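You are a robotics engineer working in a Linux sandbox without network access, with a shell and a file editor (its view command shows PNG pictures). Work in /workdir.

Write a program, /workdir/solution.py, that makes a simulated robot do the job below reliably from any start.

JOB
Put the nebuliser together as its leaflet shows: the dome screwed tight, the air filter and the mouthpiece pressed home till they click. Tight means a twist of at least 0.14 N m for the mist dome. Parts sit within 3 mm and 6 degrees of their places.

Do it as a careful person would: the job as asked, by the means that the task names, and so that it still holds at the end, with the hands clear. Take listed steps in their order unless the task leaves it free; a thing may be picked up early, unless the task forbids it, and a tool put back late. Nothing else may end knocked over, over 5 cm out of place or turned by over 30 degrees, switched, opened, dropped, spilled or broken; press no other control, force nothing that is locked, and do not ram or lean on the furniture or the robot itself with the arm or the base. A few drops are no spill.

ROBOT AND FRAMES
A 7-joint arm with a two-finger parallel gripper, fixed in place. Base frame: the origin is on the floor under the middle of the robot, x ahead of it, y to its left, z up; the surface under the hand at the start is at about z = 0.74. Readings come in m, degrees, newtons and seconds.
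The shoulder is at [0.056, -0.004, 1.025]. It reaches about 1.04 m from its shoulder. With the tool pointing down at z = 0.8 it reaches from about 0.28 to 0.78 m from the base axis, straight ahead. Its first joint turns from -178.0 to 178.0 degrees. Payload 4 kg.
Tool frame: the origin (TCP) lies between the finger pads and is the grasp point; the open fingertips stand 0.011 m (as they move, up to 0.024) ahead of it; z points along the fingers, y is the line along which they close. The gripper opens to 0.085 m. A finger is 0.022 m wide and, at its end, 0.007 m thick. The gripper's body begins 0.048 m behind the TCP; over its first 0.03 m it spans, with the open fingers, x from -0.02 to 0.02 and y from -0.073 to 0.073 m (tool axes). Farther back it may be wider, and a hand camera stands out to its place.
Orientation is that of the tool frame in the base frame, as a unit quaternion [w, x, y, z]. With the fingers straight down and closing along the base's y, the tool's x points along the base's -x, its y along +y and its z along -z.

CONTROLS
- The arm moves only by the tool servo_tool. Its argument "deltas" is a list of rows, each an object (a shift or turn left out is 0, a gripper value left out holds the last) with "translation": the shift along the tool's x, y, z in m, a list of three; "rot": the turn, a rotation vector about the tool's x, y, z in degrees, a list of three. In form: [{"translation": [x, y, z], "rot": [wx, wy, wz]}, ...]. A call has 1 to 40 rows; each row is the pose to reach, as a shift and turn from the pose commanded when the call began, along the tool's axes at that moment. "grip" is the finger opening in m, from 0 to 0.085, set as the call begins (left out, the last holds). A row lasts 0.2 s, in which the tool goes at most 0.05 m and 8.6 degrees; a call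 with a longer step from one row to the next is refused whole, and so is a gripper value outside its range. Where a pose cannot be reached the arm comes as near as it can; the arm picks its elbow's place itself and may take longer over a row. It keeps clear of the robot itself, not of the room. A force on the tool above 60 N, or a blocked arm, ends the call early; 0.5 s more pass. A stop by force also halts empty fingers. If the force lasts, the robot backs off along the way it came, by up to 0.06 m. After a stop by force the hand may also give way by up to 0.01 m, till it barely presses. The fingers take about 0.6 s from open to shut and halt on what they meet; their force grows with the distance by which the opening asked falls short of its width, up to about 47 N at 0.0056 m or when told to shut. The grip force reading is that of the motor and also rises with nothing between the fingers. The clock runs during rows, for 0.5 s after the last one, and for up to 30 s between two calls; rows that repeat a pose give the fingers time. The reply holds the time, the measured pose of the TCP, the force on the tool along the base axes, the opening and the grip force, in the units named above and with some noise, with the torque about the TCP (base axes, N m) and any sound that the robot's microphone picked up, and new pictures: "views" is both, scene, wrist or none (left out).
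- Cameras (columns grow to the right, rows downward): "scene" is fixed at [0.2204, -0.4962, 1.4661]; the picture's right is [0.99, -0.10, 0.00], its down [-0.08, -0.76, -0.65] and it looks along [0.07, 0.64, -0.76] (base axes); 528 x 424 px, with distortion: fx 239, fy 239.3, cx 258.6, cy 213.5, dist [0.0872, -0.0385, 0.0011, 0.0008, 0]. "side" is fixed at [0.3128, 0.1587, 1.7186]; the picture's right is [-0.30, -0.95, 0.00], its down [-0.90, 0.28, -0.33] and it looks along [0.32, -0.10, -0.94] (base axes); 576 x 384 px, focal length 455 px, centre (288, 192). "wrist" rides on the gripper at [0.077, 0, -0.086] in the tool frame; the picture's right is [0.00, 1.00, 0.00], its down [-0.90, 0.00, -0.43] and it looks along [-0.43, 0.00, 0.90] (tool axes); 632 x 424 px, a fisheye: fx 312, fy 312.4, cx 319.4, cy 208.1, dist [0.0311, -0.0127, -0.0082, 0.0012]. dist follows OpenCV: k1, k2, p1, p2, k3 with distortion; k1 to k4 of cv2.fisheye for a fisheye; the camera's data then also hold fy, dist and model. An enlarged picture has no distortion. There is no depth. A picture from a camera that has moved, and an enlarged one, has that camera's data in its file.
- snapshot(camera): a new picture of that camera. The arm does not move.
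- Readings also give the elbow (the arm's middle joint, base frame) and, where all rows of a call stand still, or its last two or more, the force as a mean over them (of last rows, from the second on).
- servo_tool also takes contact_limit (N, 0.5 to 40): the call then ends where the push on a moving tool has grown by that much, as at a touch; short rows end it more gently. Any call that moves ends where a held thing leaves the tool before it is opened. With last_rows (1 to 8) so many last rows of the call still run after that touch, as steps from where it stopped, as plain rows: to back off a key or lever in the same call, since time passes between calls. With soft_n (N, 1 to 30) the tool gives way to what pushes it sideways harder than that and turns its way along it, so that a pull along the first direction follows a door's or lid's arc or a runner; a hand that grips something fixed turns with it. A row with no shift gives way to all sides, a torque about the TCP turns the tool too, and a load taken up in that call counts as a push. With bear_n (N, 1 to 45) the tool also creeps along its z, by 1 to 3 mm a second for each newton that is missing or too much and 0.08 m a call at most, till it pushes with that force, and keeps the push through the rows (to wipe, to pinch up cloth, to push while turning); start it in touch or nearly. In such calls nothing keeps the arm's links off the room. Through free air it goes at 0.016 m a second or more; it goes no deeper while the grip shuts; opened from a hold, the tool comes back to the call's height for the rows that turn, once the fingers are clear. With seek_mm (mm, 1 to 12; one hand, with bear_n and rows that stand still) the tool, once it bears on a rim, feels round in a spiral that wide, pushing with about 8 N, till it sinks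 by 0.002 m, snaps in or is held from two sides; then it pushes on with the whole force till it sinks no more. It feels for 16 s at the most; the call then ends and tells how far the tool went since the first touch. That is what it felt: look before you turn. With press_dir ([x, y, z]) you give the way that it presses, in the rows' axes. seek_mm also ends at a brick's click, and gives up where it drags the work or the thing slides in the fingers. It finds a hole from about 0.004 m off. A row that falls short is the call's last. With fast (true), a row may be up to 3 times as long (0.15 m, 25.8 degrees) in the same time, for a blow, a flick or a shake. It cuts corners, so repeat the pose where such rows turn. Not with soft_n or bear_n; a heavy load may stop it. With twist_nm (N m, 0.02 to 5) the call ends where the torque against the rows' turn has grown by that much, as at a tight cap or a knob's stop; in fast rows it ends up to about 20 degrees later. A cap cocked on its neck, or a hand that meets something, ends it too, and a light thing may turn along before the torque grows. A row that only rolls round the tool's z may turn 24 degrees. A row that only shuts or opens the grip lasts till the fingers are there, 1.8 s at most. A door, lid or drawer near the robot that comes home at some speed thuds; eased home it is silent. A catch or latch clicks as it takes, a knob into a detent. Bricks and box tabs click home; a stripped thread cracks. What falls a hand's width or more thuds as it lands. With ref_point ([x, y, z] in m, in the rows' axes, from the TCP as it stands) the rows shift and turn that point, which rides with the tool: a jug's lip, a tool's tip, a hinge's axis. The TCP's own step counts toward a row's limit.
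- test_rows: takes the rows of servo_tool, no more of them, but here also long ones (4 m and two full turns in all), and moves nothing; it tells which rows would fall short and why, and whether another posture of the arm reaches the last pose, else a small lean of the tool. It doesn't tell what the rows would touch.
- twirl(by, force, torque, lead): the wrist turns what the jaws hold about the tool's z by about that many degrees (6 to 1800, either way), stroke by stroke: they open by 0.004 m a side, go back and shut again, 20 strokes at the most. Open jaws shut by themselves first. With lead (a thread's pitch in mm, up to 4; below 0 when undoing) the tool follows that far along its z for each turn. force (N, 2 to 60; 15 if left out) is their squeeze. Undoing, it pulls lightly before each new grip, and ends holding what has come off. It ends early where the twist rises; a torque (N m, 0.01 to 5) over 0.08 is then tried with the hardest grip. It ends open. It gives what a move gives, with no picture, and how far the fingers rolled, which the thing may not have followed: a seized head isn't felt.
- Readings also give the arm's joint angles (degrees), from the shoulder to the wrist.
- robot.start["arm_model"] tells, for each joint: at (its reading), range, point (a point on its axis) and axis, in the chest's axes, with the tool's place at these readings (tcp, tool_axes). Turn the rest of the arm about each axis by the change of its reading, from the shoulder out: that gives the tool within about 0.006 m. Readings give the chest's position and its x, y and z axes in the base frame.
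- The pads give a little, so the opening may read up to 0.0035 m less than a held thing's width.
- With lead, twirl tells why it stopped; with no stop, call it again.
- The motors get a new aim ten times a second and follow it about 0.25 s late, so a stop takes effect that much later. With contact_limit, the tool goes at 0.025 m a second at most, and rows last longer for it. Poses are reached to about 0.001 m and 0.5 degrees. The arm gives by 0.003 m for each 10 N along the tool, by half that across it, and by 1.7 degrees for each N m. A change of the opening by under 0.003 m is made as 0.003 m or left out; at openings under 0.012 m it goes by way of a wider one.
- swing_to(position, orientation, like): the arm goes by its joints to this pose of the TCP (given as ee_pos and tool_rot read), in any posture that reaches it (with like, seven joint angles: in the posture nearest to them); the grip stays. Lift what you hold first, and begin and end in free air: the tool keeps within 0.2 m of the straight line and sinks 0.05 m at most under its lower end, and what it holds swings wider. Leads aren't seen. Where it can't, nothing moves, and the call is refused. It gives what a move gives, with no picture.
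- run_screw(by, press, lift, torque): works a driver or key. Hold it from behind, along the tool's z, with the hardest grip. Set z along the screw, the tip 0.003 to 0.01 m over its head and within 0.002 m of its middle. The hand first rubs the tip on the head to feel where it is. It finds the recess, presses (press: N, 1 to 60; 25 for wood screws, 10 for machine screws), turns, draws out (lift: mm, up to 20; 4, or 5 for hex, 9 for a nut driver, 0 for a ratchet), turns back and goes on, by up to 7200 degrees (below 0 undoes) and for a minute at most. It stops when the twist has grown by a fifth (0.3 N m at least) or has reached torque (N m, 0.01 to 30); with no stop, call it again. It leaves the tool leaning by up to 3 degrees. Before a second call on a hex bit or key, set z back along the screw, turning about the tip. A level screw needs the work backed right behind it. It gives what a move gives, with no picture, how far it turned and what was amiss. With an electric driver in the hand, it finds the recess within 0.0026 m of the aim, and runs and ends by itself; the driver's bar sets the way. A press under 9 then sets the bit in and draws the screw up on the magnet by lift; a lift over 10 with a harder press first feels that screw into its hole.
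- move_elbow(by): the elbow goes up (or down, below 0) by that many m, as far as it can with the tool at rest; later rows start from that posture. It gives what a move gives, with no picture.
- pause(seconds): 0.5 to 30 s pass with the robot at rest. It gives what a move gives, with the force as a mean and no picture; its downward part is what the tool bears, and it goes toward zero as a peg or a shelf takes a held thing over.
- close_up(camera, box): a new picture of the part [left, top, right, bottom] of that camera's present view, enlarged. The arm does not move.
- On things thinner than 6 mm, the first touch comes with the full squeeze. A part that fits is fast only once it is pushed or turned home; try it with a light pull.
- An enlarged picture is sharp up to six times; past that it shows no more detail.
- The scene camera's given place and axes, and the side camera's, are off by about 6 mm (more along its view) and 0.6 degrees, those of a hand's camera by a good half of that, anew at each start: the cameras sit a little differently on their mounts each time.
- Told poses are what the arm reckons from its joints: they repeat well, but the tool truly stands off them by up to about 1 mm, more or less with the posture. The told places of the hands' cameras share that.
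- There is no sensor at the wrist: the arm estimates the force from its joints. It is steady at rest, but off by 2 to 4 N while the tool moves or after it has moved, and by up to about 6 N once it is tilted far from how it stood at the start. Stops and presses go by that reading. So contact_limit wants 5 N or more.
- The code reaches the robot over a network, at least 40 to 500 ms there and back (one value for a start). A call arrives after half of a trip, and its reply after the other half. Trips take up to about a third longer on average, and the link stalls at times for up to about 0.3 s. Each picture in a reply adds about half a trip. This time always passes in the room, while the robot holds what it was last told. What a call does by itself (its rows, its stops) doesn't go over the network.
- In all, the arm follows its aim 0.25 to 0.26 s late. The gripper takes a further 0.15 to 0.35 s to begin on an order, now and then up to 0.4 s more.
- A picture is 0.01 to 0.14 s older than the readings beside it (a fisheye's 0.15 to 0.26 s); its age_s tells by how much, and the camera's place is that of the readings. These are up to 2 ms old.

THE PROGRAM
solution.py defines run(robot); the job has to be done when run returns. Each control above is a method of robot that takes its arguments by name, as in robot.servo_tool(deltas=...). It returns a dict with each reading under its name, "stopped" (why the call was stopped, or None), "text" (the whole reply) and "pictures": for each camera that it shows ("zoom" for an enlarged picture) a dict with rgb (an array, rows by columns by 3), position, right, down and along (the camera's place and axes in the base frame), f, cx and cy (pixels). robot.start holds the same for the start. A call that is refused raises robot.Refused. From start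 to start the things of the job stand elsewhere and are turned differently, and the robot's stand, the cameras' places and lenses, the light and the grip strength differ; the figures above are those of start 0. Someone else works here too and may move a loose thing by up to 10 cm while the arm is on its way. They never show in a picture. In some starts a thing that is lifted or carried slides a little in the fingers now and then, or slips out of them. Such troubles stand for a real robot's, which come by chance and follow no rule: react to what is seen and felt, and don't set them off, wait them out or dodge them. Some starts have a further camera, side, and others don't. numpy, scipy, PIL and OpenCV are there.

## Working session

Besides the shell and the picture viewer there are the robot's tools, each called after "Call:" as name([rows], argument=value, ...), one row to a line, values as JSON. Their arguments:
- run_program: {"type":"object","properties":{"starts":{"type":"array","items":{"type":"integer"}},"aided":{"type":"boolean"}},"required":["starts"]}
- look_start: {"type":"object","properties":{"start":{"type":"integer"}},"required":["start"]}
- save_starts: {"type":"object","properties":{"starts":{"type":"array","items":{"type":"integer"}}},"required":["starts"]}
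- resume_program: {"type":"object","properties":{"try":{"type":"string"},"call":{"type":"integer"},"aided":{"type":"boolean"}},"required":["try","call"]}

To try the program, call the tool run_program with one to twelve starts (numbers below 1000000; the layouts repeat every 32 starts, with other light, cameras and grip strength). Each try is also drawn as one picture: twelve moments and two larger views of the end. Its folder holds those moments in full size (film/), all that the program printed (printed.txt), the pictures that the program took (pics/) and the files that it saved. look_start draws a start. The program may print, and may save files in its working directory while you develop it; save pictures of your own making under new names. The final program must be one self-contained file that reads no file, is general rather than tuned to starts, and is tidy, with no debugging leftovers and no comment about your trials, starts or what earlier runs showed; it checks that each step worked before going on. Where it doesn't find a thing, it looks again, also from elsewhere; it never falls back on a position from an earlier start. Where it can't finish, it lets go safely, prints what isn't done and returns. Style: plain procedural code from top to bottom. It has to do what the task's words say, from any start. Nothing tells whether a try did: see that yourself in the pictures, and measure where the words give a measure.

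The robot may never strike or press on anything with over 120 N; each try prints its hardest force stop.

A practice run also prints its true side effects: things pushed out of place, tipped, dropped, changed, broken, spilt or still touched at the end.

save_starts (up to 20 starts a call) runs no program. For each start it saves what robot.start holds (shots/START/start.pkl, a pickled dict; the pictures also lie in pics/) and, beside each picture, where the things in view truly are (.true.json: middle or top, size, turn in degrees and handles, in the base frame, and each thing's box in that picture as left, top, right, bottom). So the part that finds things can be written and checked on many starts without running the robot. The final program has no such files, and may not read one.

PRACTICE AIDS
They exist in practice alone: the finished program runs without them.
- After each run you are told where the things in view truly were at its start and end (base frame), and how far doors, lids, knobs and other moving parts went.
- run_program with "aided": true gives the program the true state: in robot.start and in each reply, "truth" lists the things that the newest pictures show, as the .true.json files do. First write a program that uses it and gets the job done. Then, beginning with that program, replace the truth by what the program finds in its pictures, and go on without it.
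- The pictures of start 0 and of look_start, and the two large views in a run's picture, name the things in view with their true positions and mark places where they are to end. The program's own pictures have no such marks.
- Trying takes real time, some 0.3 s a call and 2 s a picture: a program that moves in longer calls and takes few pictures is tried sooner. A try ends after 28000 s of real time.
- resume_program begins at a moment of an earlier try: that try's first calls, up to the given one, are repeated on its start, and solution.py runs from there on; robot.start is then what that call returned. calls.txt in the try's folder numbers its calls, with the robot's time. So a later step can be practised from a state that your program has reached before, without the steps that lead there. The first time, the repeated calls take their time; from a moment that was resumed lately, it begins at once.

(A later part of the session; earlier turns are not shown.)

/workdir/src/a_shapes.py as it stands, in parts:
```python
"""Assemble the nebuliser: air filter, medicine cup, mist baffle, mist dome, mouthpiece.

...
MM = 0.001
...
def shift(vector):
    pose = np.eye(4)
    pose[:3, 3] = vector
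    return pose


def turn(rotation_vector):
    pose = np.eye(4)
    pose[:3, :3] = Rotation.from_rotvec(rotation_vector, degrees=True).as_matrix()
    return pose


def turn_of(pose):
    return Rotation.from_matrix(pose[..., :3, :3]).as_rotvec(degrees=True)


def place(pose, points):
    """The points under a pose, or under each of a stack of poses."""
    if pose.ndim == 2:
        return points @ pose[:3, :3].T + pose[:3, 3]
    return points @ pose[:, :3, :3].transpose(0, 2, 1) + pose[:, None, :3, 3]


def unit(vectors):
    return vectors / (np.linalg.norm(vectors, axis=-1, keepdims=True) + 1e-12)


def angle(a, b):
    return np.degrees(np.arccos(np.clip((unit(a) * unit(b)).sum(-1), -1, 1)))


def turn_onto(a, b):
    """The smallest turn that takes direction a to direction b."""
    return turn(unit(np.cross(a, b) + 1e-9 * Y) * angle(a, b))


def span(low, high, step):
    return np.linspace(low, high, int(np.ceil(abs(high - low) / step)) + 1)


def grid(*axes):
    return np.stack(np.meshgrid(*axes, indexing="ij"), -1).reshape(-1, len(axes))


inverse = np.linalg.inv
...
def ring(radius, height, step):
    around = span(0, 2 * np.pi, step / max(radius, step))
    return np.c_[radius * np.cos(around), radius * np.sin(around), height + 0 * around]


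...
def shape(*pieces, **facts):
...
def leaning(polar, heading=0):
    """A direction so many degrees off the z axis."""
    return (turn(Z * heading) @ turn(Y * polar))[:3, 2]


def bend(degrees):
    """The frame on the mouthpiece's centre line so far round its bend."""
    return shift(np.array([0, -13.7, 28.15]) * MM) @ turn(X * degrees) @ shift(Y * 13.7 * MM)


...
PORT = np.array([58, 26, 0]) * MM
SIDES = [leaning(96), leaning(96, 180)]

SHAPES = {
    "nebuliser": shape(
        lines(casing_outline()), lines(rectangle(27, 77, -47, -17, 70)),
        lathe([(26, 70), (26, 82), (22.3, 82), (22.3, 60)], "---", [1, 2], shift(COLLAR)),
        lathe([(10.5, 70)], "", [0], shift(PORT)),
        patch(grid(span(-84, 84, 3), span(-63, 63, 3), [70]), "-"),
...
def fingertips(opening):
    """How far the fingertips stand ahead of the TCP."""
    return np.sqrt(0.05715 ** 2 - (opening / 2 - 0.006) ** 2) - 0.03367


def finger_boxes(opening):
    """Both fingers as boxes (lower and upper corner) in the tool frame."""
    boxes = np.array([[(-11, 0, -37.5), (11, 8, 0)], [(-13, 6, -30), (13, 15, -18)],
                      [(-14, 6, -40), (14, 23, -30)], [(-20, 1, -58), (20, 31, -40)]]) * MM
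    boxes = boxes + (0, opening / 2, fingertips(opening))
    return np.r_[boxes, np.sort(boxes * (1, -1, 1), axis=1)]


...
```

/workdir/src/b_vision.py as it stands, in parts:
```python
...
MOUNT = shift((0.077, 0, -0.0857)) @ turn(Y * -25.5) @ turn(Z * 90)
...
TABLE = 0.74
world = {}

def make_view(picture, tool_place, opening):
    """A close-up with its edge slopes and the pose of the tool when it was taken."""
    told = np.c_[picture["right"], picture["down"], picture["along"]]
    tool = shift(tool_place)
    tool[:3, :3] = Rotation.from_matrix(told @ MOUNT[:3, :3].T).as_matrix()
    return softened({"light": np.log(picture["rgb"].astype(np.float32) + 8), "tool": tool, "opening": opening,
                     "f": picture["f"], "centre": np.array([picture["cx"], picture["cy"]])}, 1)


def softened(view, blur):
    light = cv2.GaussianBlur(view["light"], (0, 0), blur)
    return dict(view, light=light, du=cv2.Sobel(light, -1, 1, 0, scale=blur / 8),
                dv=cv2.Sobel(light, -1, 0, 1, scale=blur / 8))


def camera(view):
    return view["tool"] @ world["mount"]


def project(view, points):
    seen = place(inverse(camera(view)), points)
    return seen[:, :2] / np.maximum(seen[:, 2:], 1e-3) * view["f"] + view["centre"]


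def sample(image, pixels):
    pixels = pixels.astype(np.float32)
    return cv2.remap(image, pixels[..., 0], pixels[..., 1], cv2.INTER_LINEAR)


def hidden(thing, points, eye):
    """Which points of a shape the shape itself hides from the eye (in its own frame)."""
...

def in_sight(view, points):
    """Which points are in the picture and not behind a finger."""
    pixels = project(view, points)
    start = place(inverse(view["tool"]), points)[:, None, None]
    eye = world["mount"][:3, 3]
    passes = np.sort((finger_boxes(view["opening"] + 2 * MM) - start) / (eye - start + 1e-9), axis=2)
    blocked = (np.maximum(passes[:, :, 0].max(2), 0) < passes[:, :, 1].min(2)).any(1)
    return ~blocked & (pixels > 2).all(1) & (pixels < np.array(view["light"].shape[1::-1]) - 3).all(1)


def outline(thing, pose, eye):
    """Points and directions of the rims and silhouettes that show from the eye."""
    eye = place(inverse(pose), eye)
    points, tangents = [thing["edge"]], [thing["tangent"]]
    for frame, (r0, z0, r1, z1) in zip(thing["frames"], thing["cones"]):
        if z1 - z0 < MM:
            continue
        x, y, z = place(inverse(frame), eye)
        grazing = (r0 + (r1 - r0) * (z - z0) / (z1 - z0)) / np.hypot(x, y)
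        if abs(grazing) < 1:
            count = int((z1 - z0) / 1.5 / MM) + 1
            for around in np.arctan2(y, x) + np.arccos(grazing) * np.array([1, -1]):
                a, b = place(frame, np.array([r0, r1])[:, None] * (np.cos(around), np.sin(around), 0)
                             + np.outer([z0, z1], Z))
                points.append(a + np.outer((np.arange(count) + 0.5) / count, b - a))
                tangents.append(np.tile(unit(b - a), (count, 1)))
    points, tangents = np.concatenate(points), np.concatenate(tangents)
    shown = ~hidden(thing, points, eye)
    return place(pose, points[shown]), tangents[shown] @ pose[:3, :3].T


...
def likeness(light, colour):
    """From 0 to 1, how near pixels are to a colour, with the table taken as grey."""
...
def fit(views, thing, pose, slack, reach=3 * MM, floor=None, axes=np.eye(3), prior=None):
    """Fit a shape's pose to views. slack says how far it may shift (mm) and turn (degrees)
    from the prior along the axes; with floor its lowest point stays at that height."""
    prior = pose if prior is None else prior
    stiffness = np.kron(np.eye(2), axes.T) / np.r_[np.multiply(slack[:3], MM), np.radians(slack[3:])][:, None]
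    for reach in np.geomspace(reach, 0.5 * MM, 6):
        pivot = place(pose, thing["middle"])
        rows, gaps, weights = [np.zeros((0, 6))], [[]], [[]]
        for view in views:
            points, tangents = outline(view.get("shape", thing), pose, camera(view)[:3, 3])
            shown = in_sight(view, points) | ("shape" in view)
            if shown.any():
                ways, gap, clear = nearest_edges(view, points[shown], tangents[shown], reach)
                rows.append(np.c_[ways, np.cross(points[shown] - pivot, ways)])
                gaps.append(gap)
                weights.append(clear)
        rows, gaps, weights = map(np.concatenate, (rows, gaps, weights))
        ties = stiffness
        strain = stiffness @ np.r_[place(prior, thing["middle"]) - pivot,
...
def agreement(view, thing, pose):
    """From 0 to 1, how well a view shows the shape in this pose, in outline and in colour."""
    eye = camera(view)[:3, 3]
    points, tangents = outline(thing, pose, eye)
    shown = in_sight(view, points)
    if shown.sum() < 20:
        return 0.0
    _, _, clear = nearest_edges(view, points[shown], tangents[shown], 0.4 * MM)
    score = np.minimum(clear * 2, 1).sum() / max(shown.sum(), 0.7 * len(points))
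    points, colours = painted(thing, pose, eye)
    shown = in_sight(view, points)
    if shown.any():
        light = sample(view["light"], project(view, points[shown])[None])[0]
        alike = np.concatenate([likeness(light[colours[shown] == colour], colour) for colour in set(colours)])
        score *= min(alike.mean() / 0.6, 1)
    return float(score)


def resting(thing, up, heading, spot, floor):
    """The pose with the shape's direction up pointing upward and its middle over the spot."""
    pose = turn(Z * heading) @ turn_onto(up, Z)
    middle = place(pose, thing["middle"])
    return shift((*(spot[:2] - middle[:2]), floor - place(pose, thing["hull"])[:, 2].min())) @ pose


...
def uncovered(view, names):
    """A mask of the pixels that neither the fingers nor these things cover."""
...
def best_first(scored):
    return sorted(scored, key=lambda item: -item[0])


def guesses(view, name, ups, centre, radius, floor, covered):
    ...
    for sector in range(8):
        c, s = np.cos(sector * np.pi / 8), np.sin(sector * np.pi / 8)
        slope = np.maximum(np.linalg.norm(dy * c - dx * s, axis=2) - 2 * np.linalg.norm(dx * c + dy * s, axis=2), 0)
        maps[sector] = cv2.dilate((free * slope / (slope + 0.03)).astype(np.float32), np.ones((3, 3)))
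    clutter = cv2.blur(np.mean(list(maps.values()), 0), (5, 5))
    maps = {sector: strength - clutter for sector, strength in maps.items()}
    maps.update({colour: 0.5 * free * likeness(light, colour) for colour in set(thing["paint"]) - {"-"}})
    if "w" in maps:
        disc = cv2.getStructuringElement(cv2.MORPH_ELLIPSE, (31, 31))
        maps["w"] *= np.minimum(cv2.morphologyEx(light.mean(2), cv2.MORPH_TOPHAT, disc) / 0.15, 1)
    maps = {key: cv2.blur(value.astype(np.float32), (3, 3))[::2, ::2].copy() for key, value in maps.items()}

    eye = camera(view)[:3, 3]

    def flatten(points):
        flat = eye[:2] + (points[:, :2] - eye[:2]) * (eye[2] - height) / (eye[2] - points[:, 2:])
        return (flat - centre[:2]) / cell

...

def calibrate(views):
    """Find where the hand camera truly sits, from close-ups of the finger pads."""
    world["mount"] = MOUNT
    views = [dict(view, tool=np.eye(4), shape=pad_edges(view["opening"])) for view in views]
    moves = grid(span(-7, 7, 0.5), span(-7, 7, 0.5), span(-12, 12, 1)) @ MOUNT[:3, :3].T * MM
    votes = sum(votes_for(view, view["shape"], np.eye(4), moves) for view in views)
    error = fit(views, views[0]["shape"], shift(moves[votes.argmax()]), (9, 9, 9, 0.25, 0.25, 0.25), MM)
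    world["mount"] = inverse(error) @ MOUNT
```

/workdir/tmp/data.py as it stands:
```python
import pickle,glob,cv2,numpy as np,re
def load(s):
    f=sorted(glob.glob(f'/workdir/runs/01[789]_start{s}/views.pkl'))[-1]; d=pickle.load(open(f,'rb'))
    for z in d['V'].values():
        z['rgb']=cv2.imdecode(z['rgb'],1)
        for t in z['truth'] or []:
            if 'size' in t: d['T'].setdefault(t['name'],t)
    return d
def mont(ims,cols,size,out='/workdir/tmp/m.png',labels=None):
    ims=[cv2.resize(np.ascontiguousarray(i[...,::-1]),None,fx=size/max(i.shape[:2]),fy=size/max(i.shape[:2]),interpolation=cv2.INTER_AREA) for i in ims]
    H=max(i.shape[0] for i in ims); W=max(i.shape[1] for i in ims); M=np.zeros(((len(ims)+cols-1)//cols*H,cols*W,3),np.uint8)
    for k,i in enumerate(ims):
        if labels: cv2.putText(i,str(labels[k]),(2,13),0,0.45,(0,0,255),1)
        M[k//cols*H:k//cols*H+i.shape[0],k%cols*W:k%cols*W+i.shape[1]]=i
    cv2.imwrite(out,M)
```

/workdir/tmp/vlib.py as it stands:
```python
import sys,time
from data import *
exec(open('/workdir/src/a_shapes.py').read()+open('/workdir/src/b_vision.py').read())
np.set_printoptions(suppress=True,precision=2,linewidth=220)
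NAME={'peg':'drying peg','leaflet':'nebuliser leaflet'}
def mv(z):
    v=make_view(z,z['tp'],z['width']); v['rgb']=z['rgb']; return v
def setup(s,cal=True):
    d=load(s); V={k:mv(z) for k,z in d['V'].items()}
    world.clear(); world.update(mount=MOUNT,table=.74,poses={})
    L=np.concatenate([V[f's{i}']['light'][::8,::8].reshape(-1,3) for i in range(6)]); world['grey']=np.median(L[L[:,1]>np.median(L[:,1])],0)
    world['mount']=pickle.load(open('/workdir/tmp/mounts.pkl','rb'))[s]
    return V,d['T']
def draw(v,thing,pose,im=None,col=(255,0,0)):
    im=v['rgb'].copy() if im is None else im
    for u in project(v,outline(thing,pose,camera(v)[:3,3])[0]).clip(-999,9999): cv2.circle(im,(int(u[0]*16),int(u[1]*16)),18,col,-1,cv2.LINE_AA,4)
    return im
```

```bash
cd /workdir; python - <<'E'
s=open('src/b_vision.py').read()
old=s[s.index("def in_sight"):s.index("def outline")]
new='''def behind(boxes, frame, points, eye):
    """Which points these boxes, given in a frame, hide from the eye."""
    start = place(inverse(frame), points)[:, None, None]
    passes = np.sort((boxes - start) / (place(inverse(frame), eye) - start + 1e-9), axis=2)
    return (np.maximum(passes[:, :, 0].max(2), 0) < passes[:, :, 1].min(2)).any(1)


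def in_sight(view, thing, points):
    """Which points of a thing are in the picture and not behind a finger or another thing."""
    pixels = project(view, points)
    shown = (pixels > 2).all(1) & (pixels < np.array(view["light"].shape[1::-1]) - 3).all(1)
    if "shape" in view:
        return shown
    eye = camera(view)[:3, 3]
    shown &= ~behind(finger_boxes(view["opening"] + 2 * MM), view["tool"], points, eye)
    for name, pose in world["poses"].items():
        other = SHAPES[name]
        if other is thing or name == "leaflet" or np.linalg.norm(pose[:3, 3] - points[0]) > 0.25:
            continue
        if name == "nebuliser":
            shown &= ~behind(CASING, pose, points, eye)
        shown &= ~hidden(other, place(inverse(pose), points), place(inverse(pose), eye))
    return shown


'''
s=s.replace(old,new)
s=s.replace('''            points, tangents = outline(view.get("shape", thing), pose, camera(view)[:3, 3])
            shown = in_sight(view, points) | ("shape" in view)''','''            points, tangents = outline(view.get("shape", thing), pose, camera(view)[:3, 3])
            shown = in_sight(view, thing, points)''')
s=s.replace("shown = in_sight(view, points)","shown = in_sight(view, thing, points)").replace("0.7 * len(points)","0.5 * len(points)")
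s=s.replace('''def make_view(picture, tool_place, opening):''','''def make_view(picture, tool_place, opening):''')
open('src/b_vision.py','w').write(s)
s=open('src/a_shapes.py').read()
s=s.replace("SIDES = [","CASING = np.array([[(-96, -56, 0), (96, 56, 70)], [(-86, -66, 0), (86, 66, 70)]]) * MM\nSIDES = [")
open('src/a_shapes.py','w').write(s)
E
cat > src/c_plan.py <<'E'


# ---------------------------------------------------------------- planning

SHOULDER = np.array([0.057, 0, 1.025])
DOWN = np.diag([1.0, -1, -1, 1])
CELL = 2 * MM
MAP_CORNER = np.array([0.1, -0.8])
MAP_SIZE = (500, 750)
GAPS = (8 * MM, 4 * MM)

# Where the pads may close: a frame, the stretch of its z axis and the width there (mm),
# the step of the turns round that axis, and a cost.
HOLDS = {
    "air filter": [(np.eye(4), 14, 27, 27.2, 15, 0)],
    "medicine cup": [(np.eye(4), 28, 40, 42, 15, 0)],
    "mist baffle": [(np.eye(4), 9, 27, 12.8, 15, 0), (np.eye(4), 7, 9, 44, 15, 3)],
    "mist dome": [(np.eye(4), 0, 51, 58.6, 15, 0), (np.eye(4), 65, 81, 19.2, 15, 2)],
    "mouthpiece": [(np.eye(4), 0, 20, 25.8, 15, 0), (np.eye(4), 20, 30, 23, 15, 1),
                   (bend(47), 0, 21, 23, 15, 1),
                   (bend(23.5) @ shift(np.array([0, 2, -0.4]) * MM) @ turn(Y * 90) @ turn(Z * 90),
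                    -5, 5, 68.8, 180, 4)],
}


def solid(boxes, step):
    """Points on the faces of boxes."""
    faces = []
    for low, high in boxes:
        points = grid(*[span(a, b, step) for a, b in zip(low, high)])
        faces.append(points[(np.isclose(points, low) | np.isclose(points, high)).any(1)])
    return np.concatenate(faces)


BODY = np.concatenate([solid([[(-20, -70, -90), (20, 70, -48)], [(56, -21, -107), (98, 21, -65)],
                              [(30, -46, -175), (72, 46, -135)]], 14),
                       *[ring(41 if z > -135 else 47, z, 15) for z in span(-64, -360, 16)]]) * MM


def fingers(width, gap):
    """Points on the fingers as they close by gap a side onto a width."""
    boxes = finger_boxes(width)
    boxes[:4, 1, 1] += gap
    boxes[4:, 0, 1] -= gap
    return np.r_[solid(boxes[[0, 4]], 5.5 * MM), solid(np.delete(boxes, [0, 4], 0), 9 * MM)]


def cells(points):
    index = ((points[..., :2] - MAP_CORNER) / CELL).astype(int)
    return index[..., 0].clip(0, MAP_SIZE[0] - 1), index[..., 1].clip(0, MAP_SIZE[1] - 1)


def map_heights(without=None):
    """Height maps of all known things, grown by margins (mm). Beyond the surveyed part of
    the table everything counts as tall."""
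    heights = np.full(MAP_SIZE, TABLE + 0.27, np.float32)
    (x0, x1), (y0, y1) = cells(np.array([(0, -0.7), (1.04, 0.52)]))
    heights[x0:x1, y0:y1] = TABLE
    for name, pose in world["poses"].items():
        if name != without:
            points = place(pose, SHAPES[name]["hull"])
            np.maximum.at(heights, cells(points), points[:, 2])
    world["heights"] = {margin: cv2.dilate(heights, disc(margin + 1)) for margin in (2, 6, 12, 26)}


def clearance(tools, points, margin):
    """For each tool pose, the least height of its points over the map."""
    lowest = [np.zeros(0)]
    for start in range(0, len(tools), 200):
        placed = place(tools[start:start + 200], points)
        lowest.append((placed[..., 2] - world["heights"][margin][cells(placed)]).min(1))
    return np.concatenate(lowest)


def tightness(tools, width, back):
    """For open fingers going in to each pose from so far back: 0 with room to spare,
    1 with little room, 2 with none."""
    levels = np.full(len(tools), 2)
    chosen = np.arange(len(tools))
    for level, finger_margin, body_margin in ((1, 2, 6), (0, 6, 12)):
        for points, margin, over in ((fingers(width, GAPS[level]), finger_margin, 1.5 * MM),
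                                     (BODY, body_margin, body_margin * MM)):
            for share in (0, 0.5, 1):
                chosen = chosen[clearance(tools[chosen], points - Z * share * back, margin) > over]
        levels[chosen] = level
    return levels


def awkwardness(tools):
    """How near the arm, elbow up, comes to the ends of its joints; 10 and more is too near."""
    along = tools[..., :3, 2]
    reach = tools[..., :3, 3] - 0.3095 * along - SHOULDER
    length = np.linalg.norm(reach, axis=-1)
    side = unit(np.cross(Z, reach))
    cosine = np.clip((0.3143 ** 2 + length ** 2 - 0.4208 ** 2) / (2 * 0.3143 * length), -1, 1)[..., None]
    forearm = unit(reach) * cosine + np.cross(side, unit(reach)) * np.sqrt(1 - cosine ** 2)
    hinge, bent = np.cross(forearm, along), angle(forearm, along)
    strains = np.array([(length - 0.62) / 0.105, (0.36 - length) / 0.11, (bent - 85) / 27, (35 - bent) / 25,
                        (angle(hinge, side) - 60) / 70, (angle(hinge, -tools[..., :3, 1]) - 40) / 120])
    return (np.maximum(strains, 0) ** 2).sum(0) + 10 * (strains > 1).sum(0)


def tilt_of(tools):
    return angle(tools[..., :3, 2], -Z)


def load_of(name, grasp):
    return place(inverse(grasp), SHAPES[name]["hull"][::5])


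def way_back(name, grasp, width):
    """How far back from a grasp the fingertips are clear of the whole part."""
    return max(fingertips(width) - load_of(name, grasp)[:, 2].min() + 20 * MM, 45 * MM)


def raised(tools, opening, load=np.zeros((0, 3))):
    """The tool poses, lifted so that hand and load pass well over everything."""
    tools = np.array(tools)
    points = np.r_[BODY, solid(finger_boxes(opening), 20 * MM), load]
    tools[:, 2, 3] += np.maximum(22 * MM - clearance(tools, points, 26), 0)
    return tools


def route(start, end, opening, load=np.zeros((0, 3))):
    """Tool poses from start to end: straight up, over all that stands between, straight down."""
    ends = []
    for tool in (start, end):
        lean = turn_onto(-Z, tool[:3, 2])
        ends.append(np.r_[tool[:3, 3], turn_of(lean), turn_of(inverse(lean) @ tool @ DOWN)[2]])
    options = []
    for winding in (-360, 0, 360):
        change = ends[1] - ends[0] + np.eye(7)[6] * winding
        steps = max(np.linalg.norm(change[:3]) / 0.025, np.linalg.norm(change[3:]) / 6, 1)
        tools = np.array([shift(between[:3]) @ turn(between[3:6]) @ turn(Z * between[6]) @ DOWN
                          for between in ends[0] + np.outer(span(0, 1, 1 / steps), change)])
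        options.append((-awkwardness(tools).max() - steps / 20, tools))
    tools = raised(best_first(options)[0][1], opening, load)
    heights = tools[:, 2, 3]
    tools[:, 2, 3] = np.minimum(np.maximum.accumulate(heights), np.maximum.accumulate(heights[::-1])[::-1])
    return np.array([start, tools[0], *tools, tools[-1], end])


def grasps(name, pose, aim, hold):
    """The ways of taking a part by one hold that suit both its pose and the aim, as (cost, grasp)."""
    frame, low, high, width, spin_step, hold_cost = hold
    tip = fingertips(width * MM)
    corners = np.concatenate([grid(*box.T) for box in finger_boxes(width * MM + 2 * GAPS[0])])
    corners += Z * (tip - corners[:, 2].max())
    spots = grid(span(-20, 20, 2), [0], span(-36, 16, 1.5)) * MM + Z * tip
    stretch = np.outer(span(low, high, 1) - (low + high) / 2, Z) * MM
    found = []
    for spin, lean in grid(range(0, 360, spin_step), range(-180, 180, 10)):
        centred = frame @ shift(Z * MM * (low + high) / 2) @ turn(Z * spin) @ turn(Y * lean) @ DOWN
        ends = np.array([pose, aim["poses"][0]]) @ centred
        tilts = tilt_of(ends)
        if tilts[0] > 70 or tilts[1] > aim["steepest"] or np.abs(ends[:, 2, 1]).max() > 0.5:
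            continue
        line = place(DOWN @ turn(Y * -lean), stretch) + spots[:, None] - Z * tip
        on_pad = (np.abs(line[..., 0]) < 9.6 * MM) & (np.abs(line[..., 2] + 18.5 * MM) < 17 * MM)
        cover = on_pad.sum(1) / min(len(stretch), 22)
        off_centre = (line[..., 0] * on_pad).sum(1) / np.maximum(on_pad.sum(1), 1) / (10 * MM)
        costs = (hold_cost + 3 * np.maximum(1 - cover, 0) + off_centre ** 2 + ((tilts / 55) ** 2).sum()
                 + (ends[:, 2, 1] ** 2).sum() * 8 + ((spots[:, 2] - tip + 14 * MM) / (40 * MM)) ** 2)
        hull = place(inverse(centred), SHAPES[name]["hull"][::2])
        fits = (cover > 0.35) & (hull[:, 2].min() + spots[:, 2] > -44 * MM)
        for end, floor in zip(ends, (TABLE, aim["floor"])):
            fits &= place(end, corners)[:, 2].min() - spots @ end[2, :3] > floor + 2 * MM
        chosen = np.flatnonzero(fits)
        x, _, z = (hull[np.abs(hull[:, 1]) > (width / 2 + 0.4) * MM, None] + spots[chosen]).T
        struck = (np.abs(x) < 13 * MM) & (z < tip + 1.5 * MM) | (np.abs(x) < 22 * MM) & (z < tip - 38 * MM)
        chosen = chosen[~struck.any(1)]
        chosen = chosen[np.argsort(costs[chosen])]
        _, firsts = np.unique(spots[chosen] @ ends[0][2, :3] // (5 * MM), return_index=True)
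        found += [(costs[index], centred @ shift(-spots[index])) for index in chosen[np.sort(firsts)[:3]]]
    return found


def placings(name, aim, options, width):
    """For (cost, grasp) options, the best pairs with the aim's poses, as (cost, grasp, pose, gap)."""
    tools = aim["poses"] @ np.array([grasp for _, grasp in options])[:, None]
    strain = awkwardness(tools) + awkwardness(shift(Z * 0.05) @ tools)
    costs = np.array([cost for cost, _ in options])[:, None] + aim["costs"] + strain / 2
    order = np.argsort(costs, axis=None)
    order = order[strain.flat[order] < 10][:2000]
    back = max(way_back(name, grasp, width) for _, grasp in options)
    found = []
    for start in range(0, len(order), 200):
        rows, columns = np.unravel_index(order[start:start + 200], costs.shape)
        for row, column, level in zip(rows, columns, tightness(tools[rows, columns], width, back)):
            if level < 2:
                found.append((costs[row, column] + level, options[row][1], aim["poses"][column], GAPS[level]))
        if len(found) > 100:
            break
    return sorted(found, key=lambda item: item[0])


def moves(name, pose, aim):
    """Ways to bring a part from its pose to the aim, best first, as (cost, grasp, width, end pose)."""
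    found = []
    for hold in HOLDS[name]:
        width = hold[3] * MM
        options = grasps(name, pose, aim, hold)
        if not options:
            continue
        tools = pose @ np.array([grasp for _, grasp in options])
        back = max(way_back(name, grasp, width) for _, grasp in options)
        strain = awkwardness(tools) + awkwardness(tools @ shift(-Z * back))
        levels = np.full(len(tools), 2)
        levels[strain < 10] = tightness(tools[strain < 10], width, back)
        options = [(cost + effort / 2 + 1.5 * level, grasp)
                   for (cost, grasp), effort, level in zip(options, strain, levels) if level < 2]
        if options:
            options = sorted(options, key=lambda option: option[0])[:150]
            found += [(cost, grasp, width, end) for cost, grasp, end, _ in placings(name, aim, options, width)]
    return sorted(found, key=lambda item: item[0])


def table_aim(name, up):
    """The aim of putting a part on a bare place of the table with this side up."""
    thing = SHAPES[name]
    bare = (world["plain"] & (world["heights"][2] < TABLE + MM)).astype(np.uint8)
    room = cv2.distanceTransform(bare, cv2.DIST_L2, 5) * CELL
    spots = grid(span(0.35, 0.75, 0.01), span(-0.4, 0.4, 0.01))
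    needed = np.linalg.norm(place(resting(thing, up, 0, Z, TABLE), thing["hull"])[:, :2], axis=1).max() + 0.012
    spots = spots[(room[cells(spots)] > needed) & (np.abs(np.linalg.norm(spots, axis=1) - 0.58) < 0.13)]
    poses, costs = [], []
    for _ in range(8):
        if len(spots):
            spot = spots[room[cells(spots)].argmax()]
            for heading in range(0, 360, 15):
                pose = resting(thing, up, heading, spot, TABLE)
                # A part that lies across the arm's reach is the easiest to stand up later.
                radial = abs(pose[:2, 2] @ unit(spot))
                poses.append(pose)
                costs.append(max(needed + 0.05 - room[cells(spot)], 0) * 40 + 8 * radial ** 2)
            spots = spots[np.linalg.norm(spots - spot, axis=1) > 0.06]
    return {"poses": np.array(poses), "costs": np.array(costs), "floor": TABLE, "steepest": 66, "home": False}


def viewpoints(spot, taken):
    """Tool poses from which to look closely at a spot, best first, apart from the views taken."""
    sight = leaning(-13)
    tools, sights, costs = [], [], []
    for heading, lean, roll, distance in grid(range(0, 360, 45), (0, 15, 30, 45), (-70, 0, 70), (0.24, 0.32)):
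        tool = (turn_onto(X, spot * (1, 1, 0)) @ turn(Z * heading) @ turn(Y * lean)
                @ turn(Z * (roll - heading)) @ DOWN)
        sights.append(tool[:3, :3] @ sight)
        tools.append(shift(spot - place(tool, MOUNT[:3, 3] + distance * sight)) @ tool)
        costs.append(distance * 10 + (angle(sights[-1], -Z) / 30) ** 2 + abs(roll) / 200)
    tools, sights = np.array(tools), np.array(sights)
    rays = spot - sights[:, None] * span(0.04, 0.2, 0.01)[:, None]
    costs += awkwardness(tools) + 3 * (rays[..., 2] < world["heights"][12][cells(rays)]).any(1)
    costs += 20 * (raised(tools, 0.085)[:, 2, 3] > tools[:, 2, 3])
    for view in taken:
        costs += np.maximum(30 - angle(sights, spot - camera(view)[:3, 3]), 0) / 4
    return tools[np.argsort(costs)[:12]]
E
python - <<'E'
s=open('/workdir/src/b_vision.py').read()
s=s.replace('''        disc = cv2.getStructuringElement(cv2.MORPH_ELLIPSE, (31, 31))
        maps["w"] *= np.minimum(cv2.morphologyEx(light.mean(2), cv2.MORPH_TOPHAT, disc) / 0.15, 1)''','''        maps["w"] *= np.minimum(cv2.morphologyEx(light.mean(2), cv2.MORPH_TOPHAT, disc(31)) / 0.15, 1)''')
s=s.replace('''def sample(image''','''def disc(size):
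    return cv2.getStructuringElement(cv2.MORPH_ELLIPSE, (size, size))


def sample(image''')
s=s.replace('''def calibrate''','''def plain_table(views):
    """A map of the cells in which some view shows bare table."""
    points = grid(*[corner + (np.arange(count) + 0.5) * CELL for corner, count in zip(MAP_CORNER, MAP_SIZE)],
                  [TABLE])
    plain = np.zeros(MAP_SIZE, bool)
    for view in views:
        soft = softened(view, 2)
        smooth = np.hypot(soft["du"], soft["dv"]).max(2) < 0.03
        bare = smooth & (likeness(soft["light"], "w") > 0.4) & (uncovered(view, []) > 0)
        plain |= sample(bare.astype(np.float32), project(view, points).reshape(*MAP_SIZE, 2)) > 0.9
    return plain


def calibrate''')
open('/workdir/src/b_vision.py','w').write(s)
E
cd tmp; sed -i "s#open('/workdir/src/b_vision.py').read())#open('/workdir/src/b_vision.py').read()+open('/workdir/src/c_plan.py').read())#" vlib.py
cat > t8.py <<'E'
from vlib import *
th=SHAPES['mouthpiece']; f=HOLDS['mouthpiece'][3][0]; h=place(inverse(f),th['hull'])*1000
print(h.min(0),h.max(0),h[h[:,1].argmax()],h[h[:,1].argmin()], len(BODY), len(fingers(.025,.008)), {k:len(v['hull']) for k,v in SHAPES.items()})
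ims=[];lab=[]
for s in [0,1,3,9,15,18,19,20]:
    V,T=setup(s); world['poses']=pickle.load(open(f'poses{s}.pkl','rb')); world['plain']=plain_table([V[f's{i}'] for i in range(6)]); map_heights()
    print(s,place(inverse(world['poses']['mouthpiece']),np.array(T['mouthpiece']['centre']))*1000)
    im=np.dstack([world['plain']*120,world['plain']*120,np.clip((world['heights'][2]-TABLE)*2000+60,0,255)*(world['heights'][2]>TABLE+.001)]).astype(np.uint8)
    for p in table_aim('mist dome',Z)['poses']: i,j=cells(p[:3,3]); cv2.circle(im,(int(j),int(i)),4,(255,0,0),-1)
    ims.append(im[::-1,::-1]); lab.append(s)
mont(ims,3,600,labels=lab)
E
OMP_NUM_THREADS=1 python t8.py
```

```text
[-26.19 -36.02 -12.9 ] [ 9.48 33.26 12.9 ] [-1.32 33.26  0.37] [ -2.54 -36.02  -0.37] 710 608 {'nebuliser': 6269, 'leaflet': 13495, 'peg': 907, 'air filter': 602, 'medicine cup': 1867, 'mist baffle': 1064, 'mist dome': 2619, 'mouthpiece': 1449}
0 [ 0.96 -6.84 31.73]
1 [ 1.44 -8.33 32.04]
3 [ 0.68 -5.87 32.09]
9 [ 0.4  -4.25 30.94]
15 [ 1.03 -6.14 29.76]
18 [ 1.97 -5.58 27.74]
19 [-0.73 -6.02 30.81]
20 [ 0.95 -7.22 32.5 ]
```

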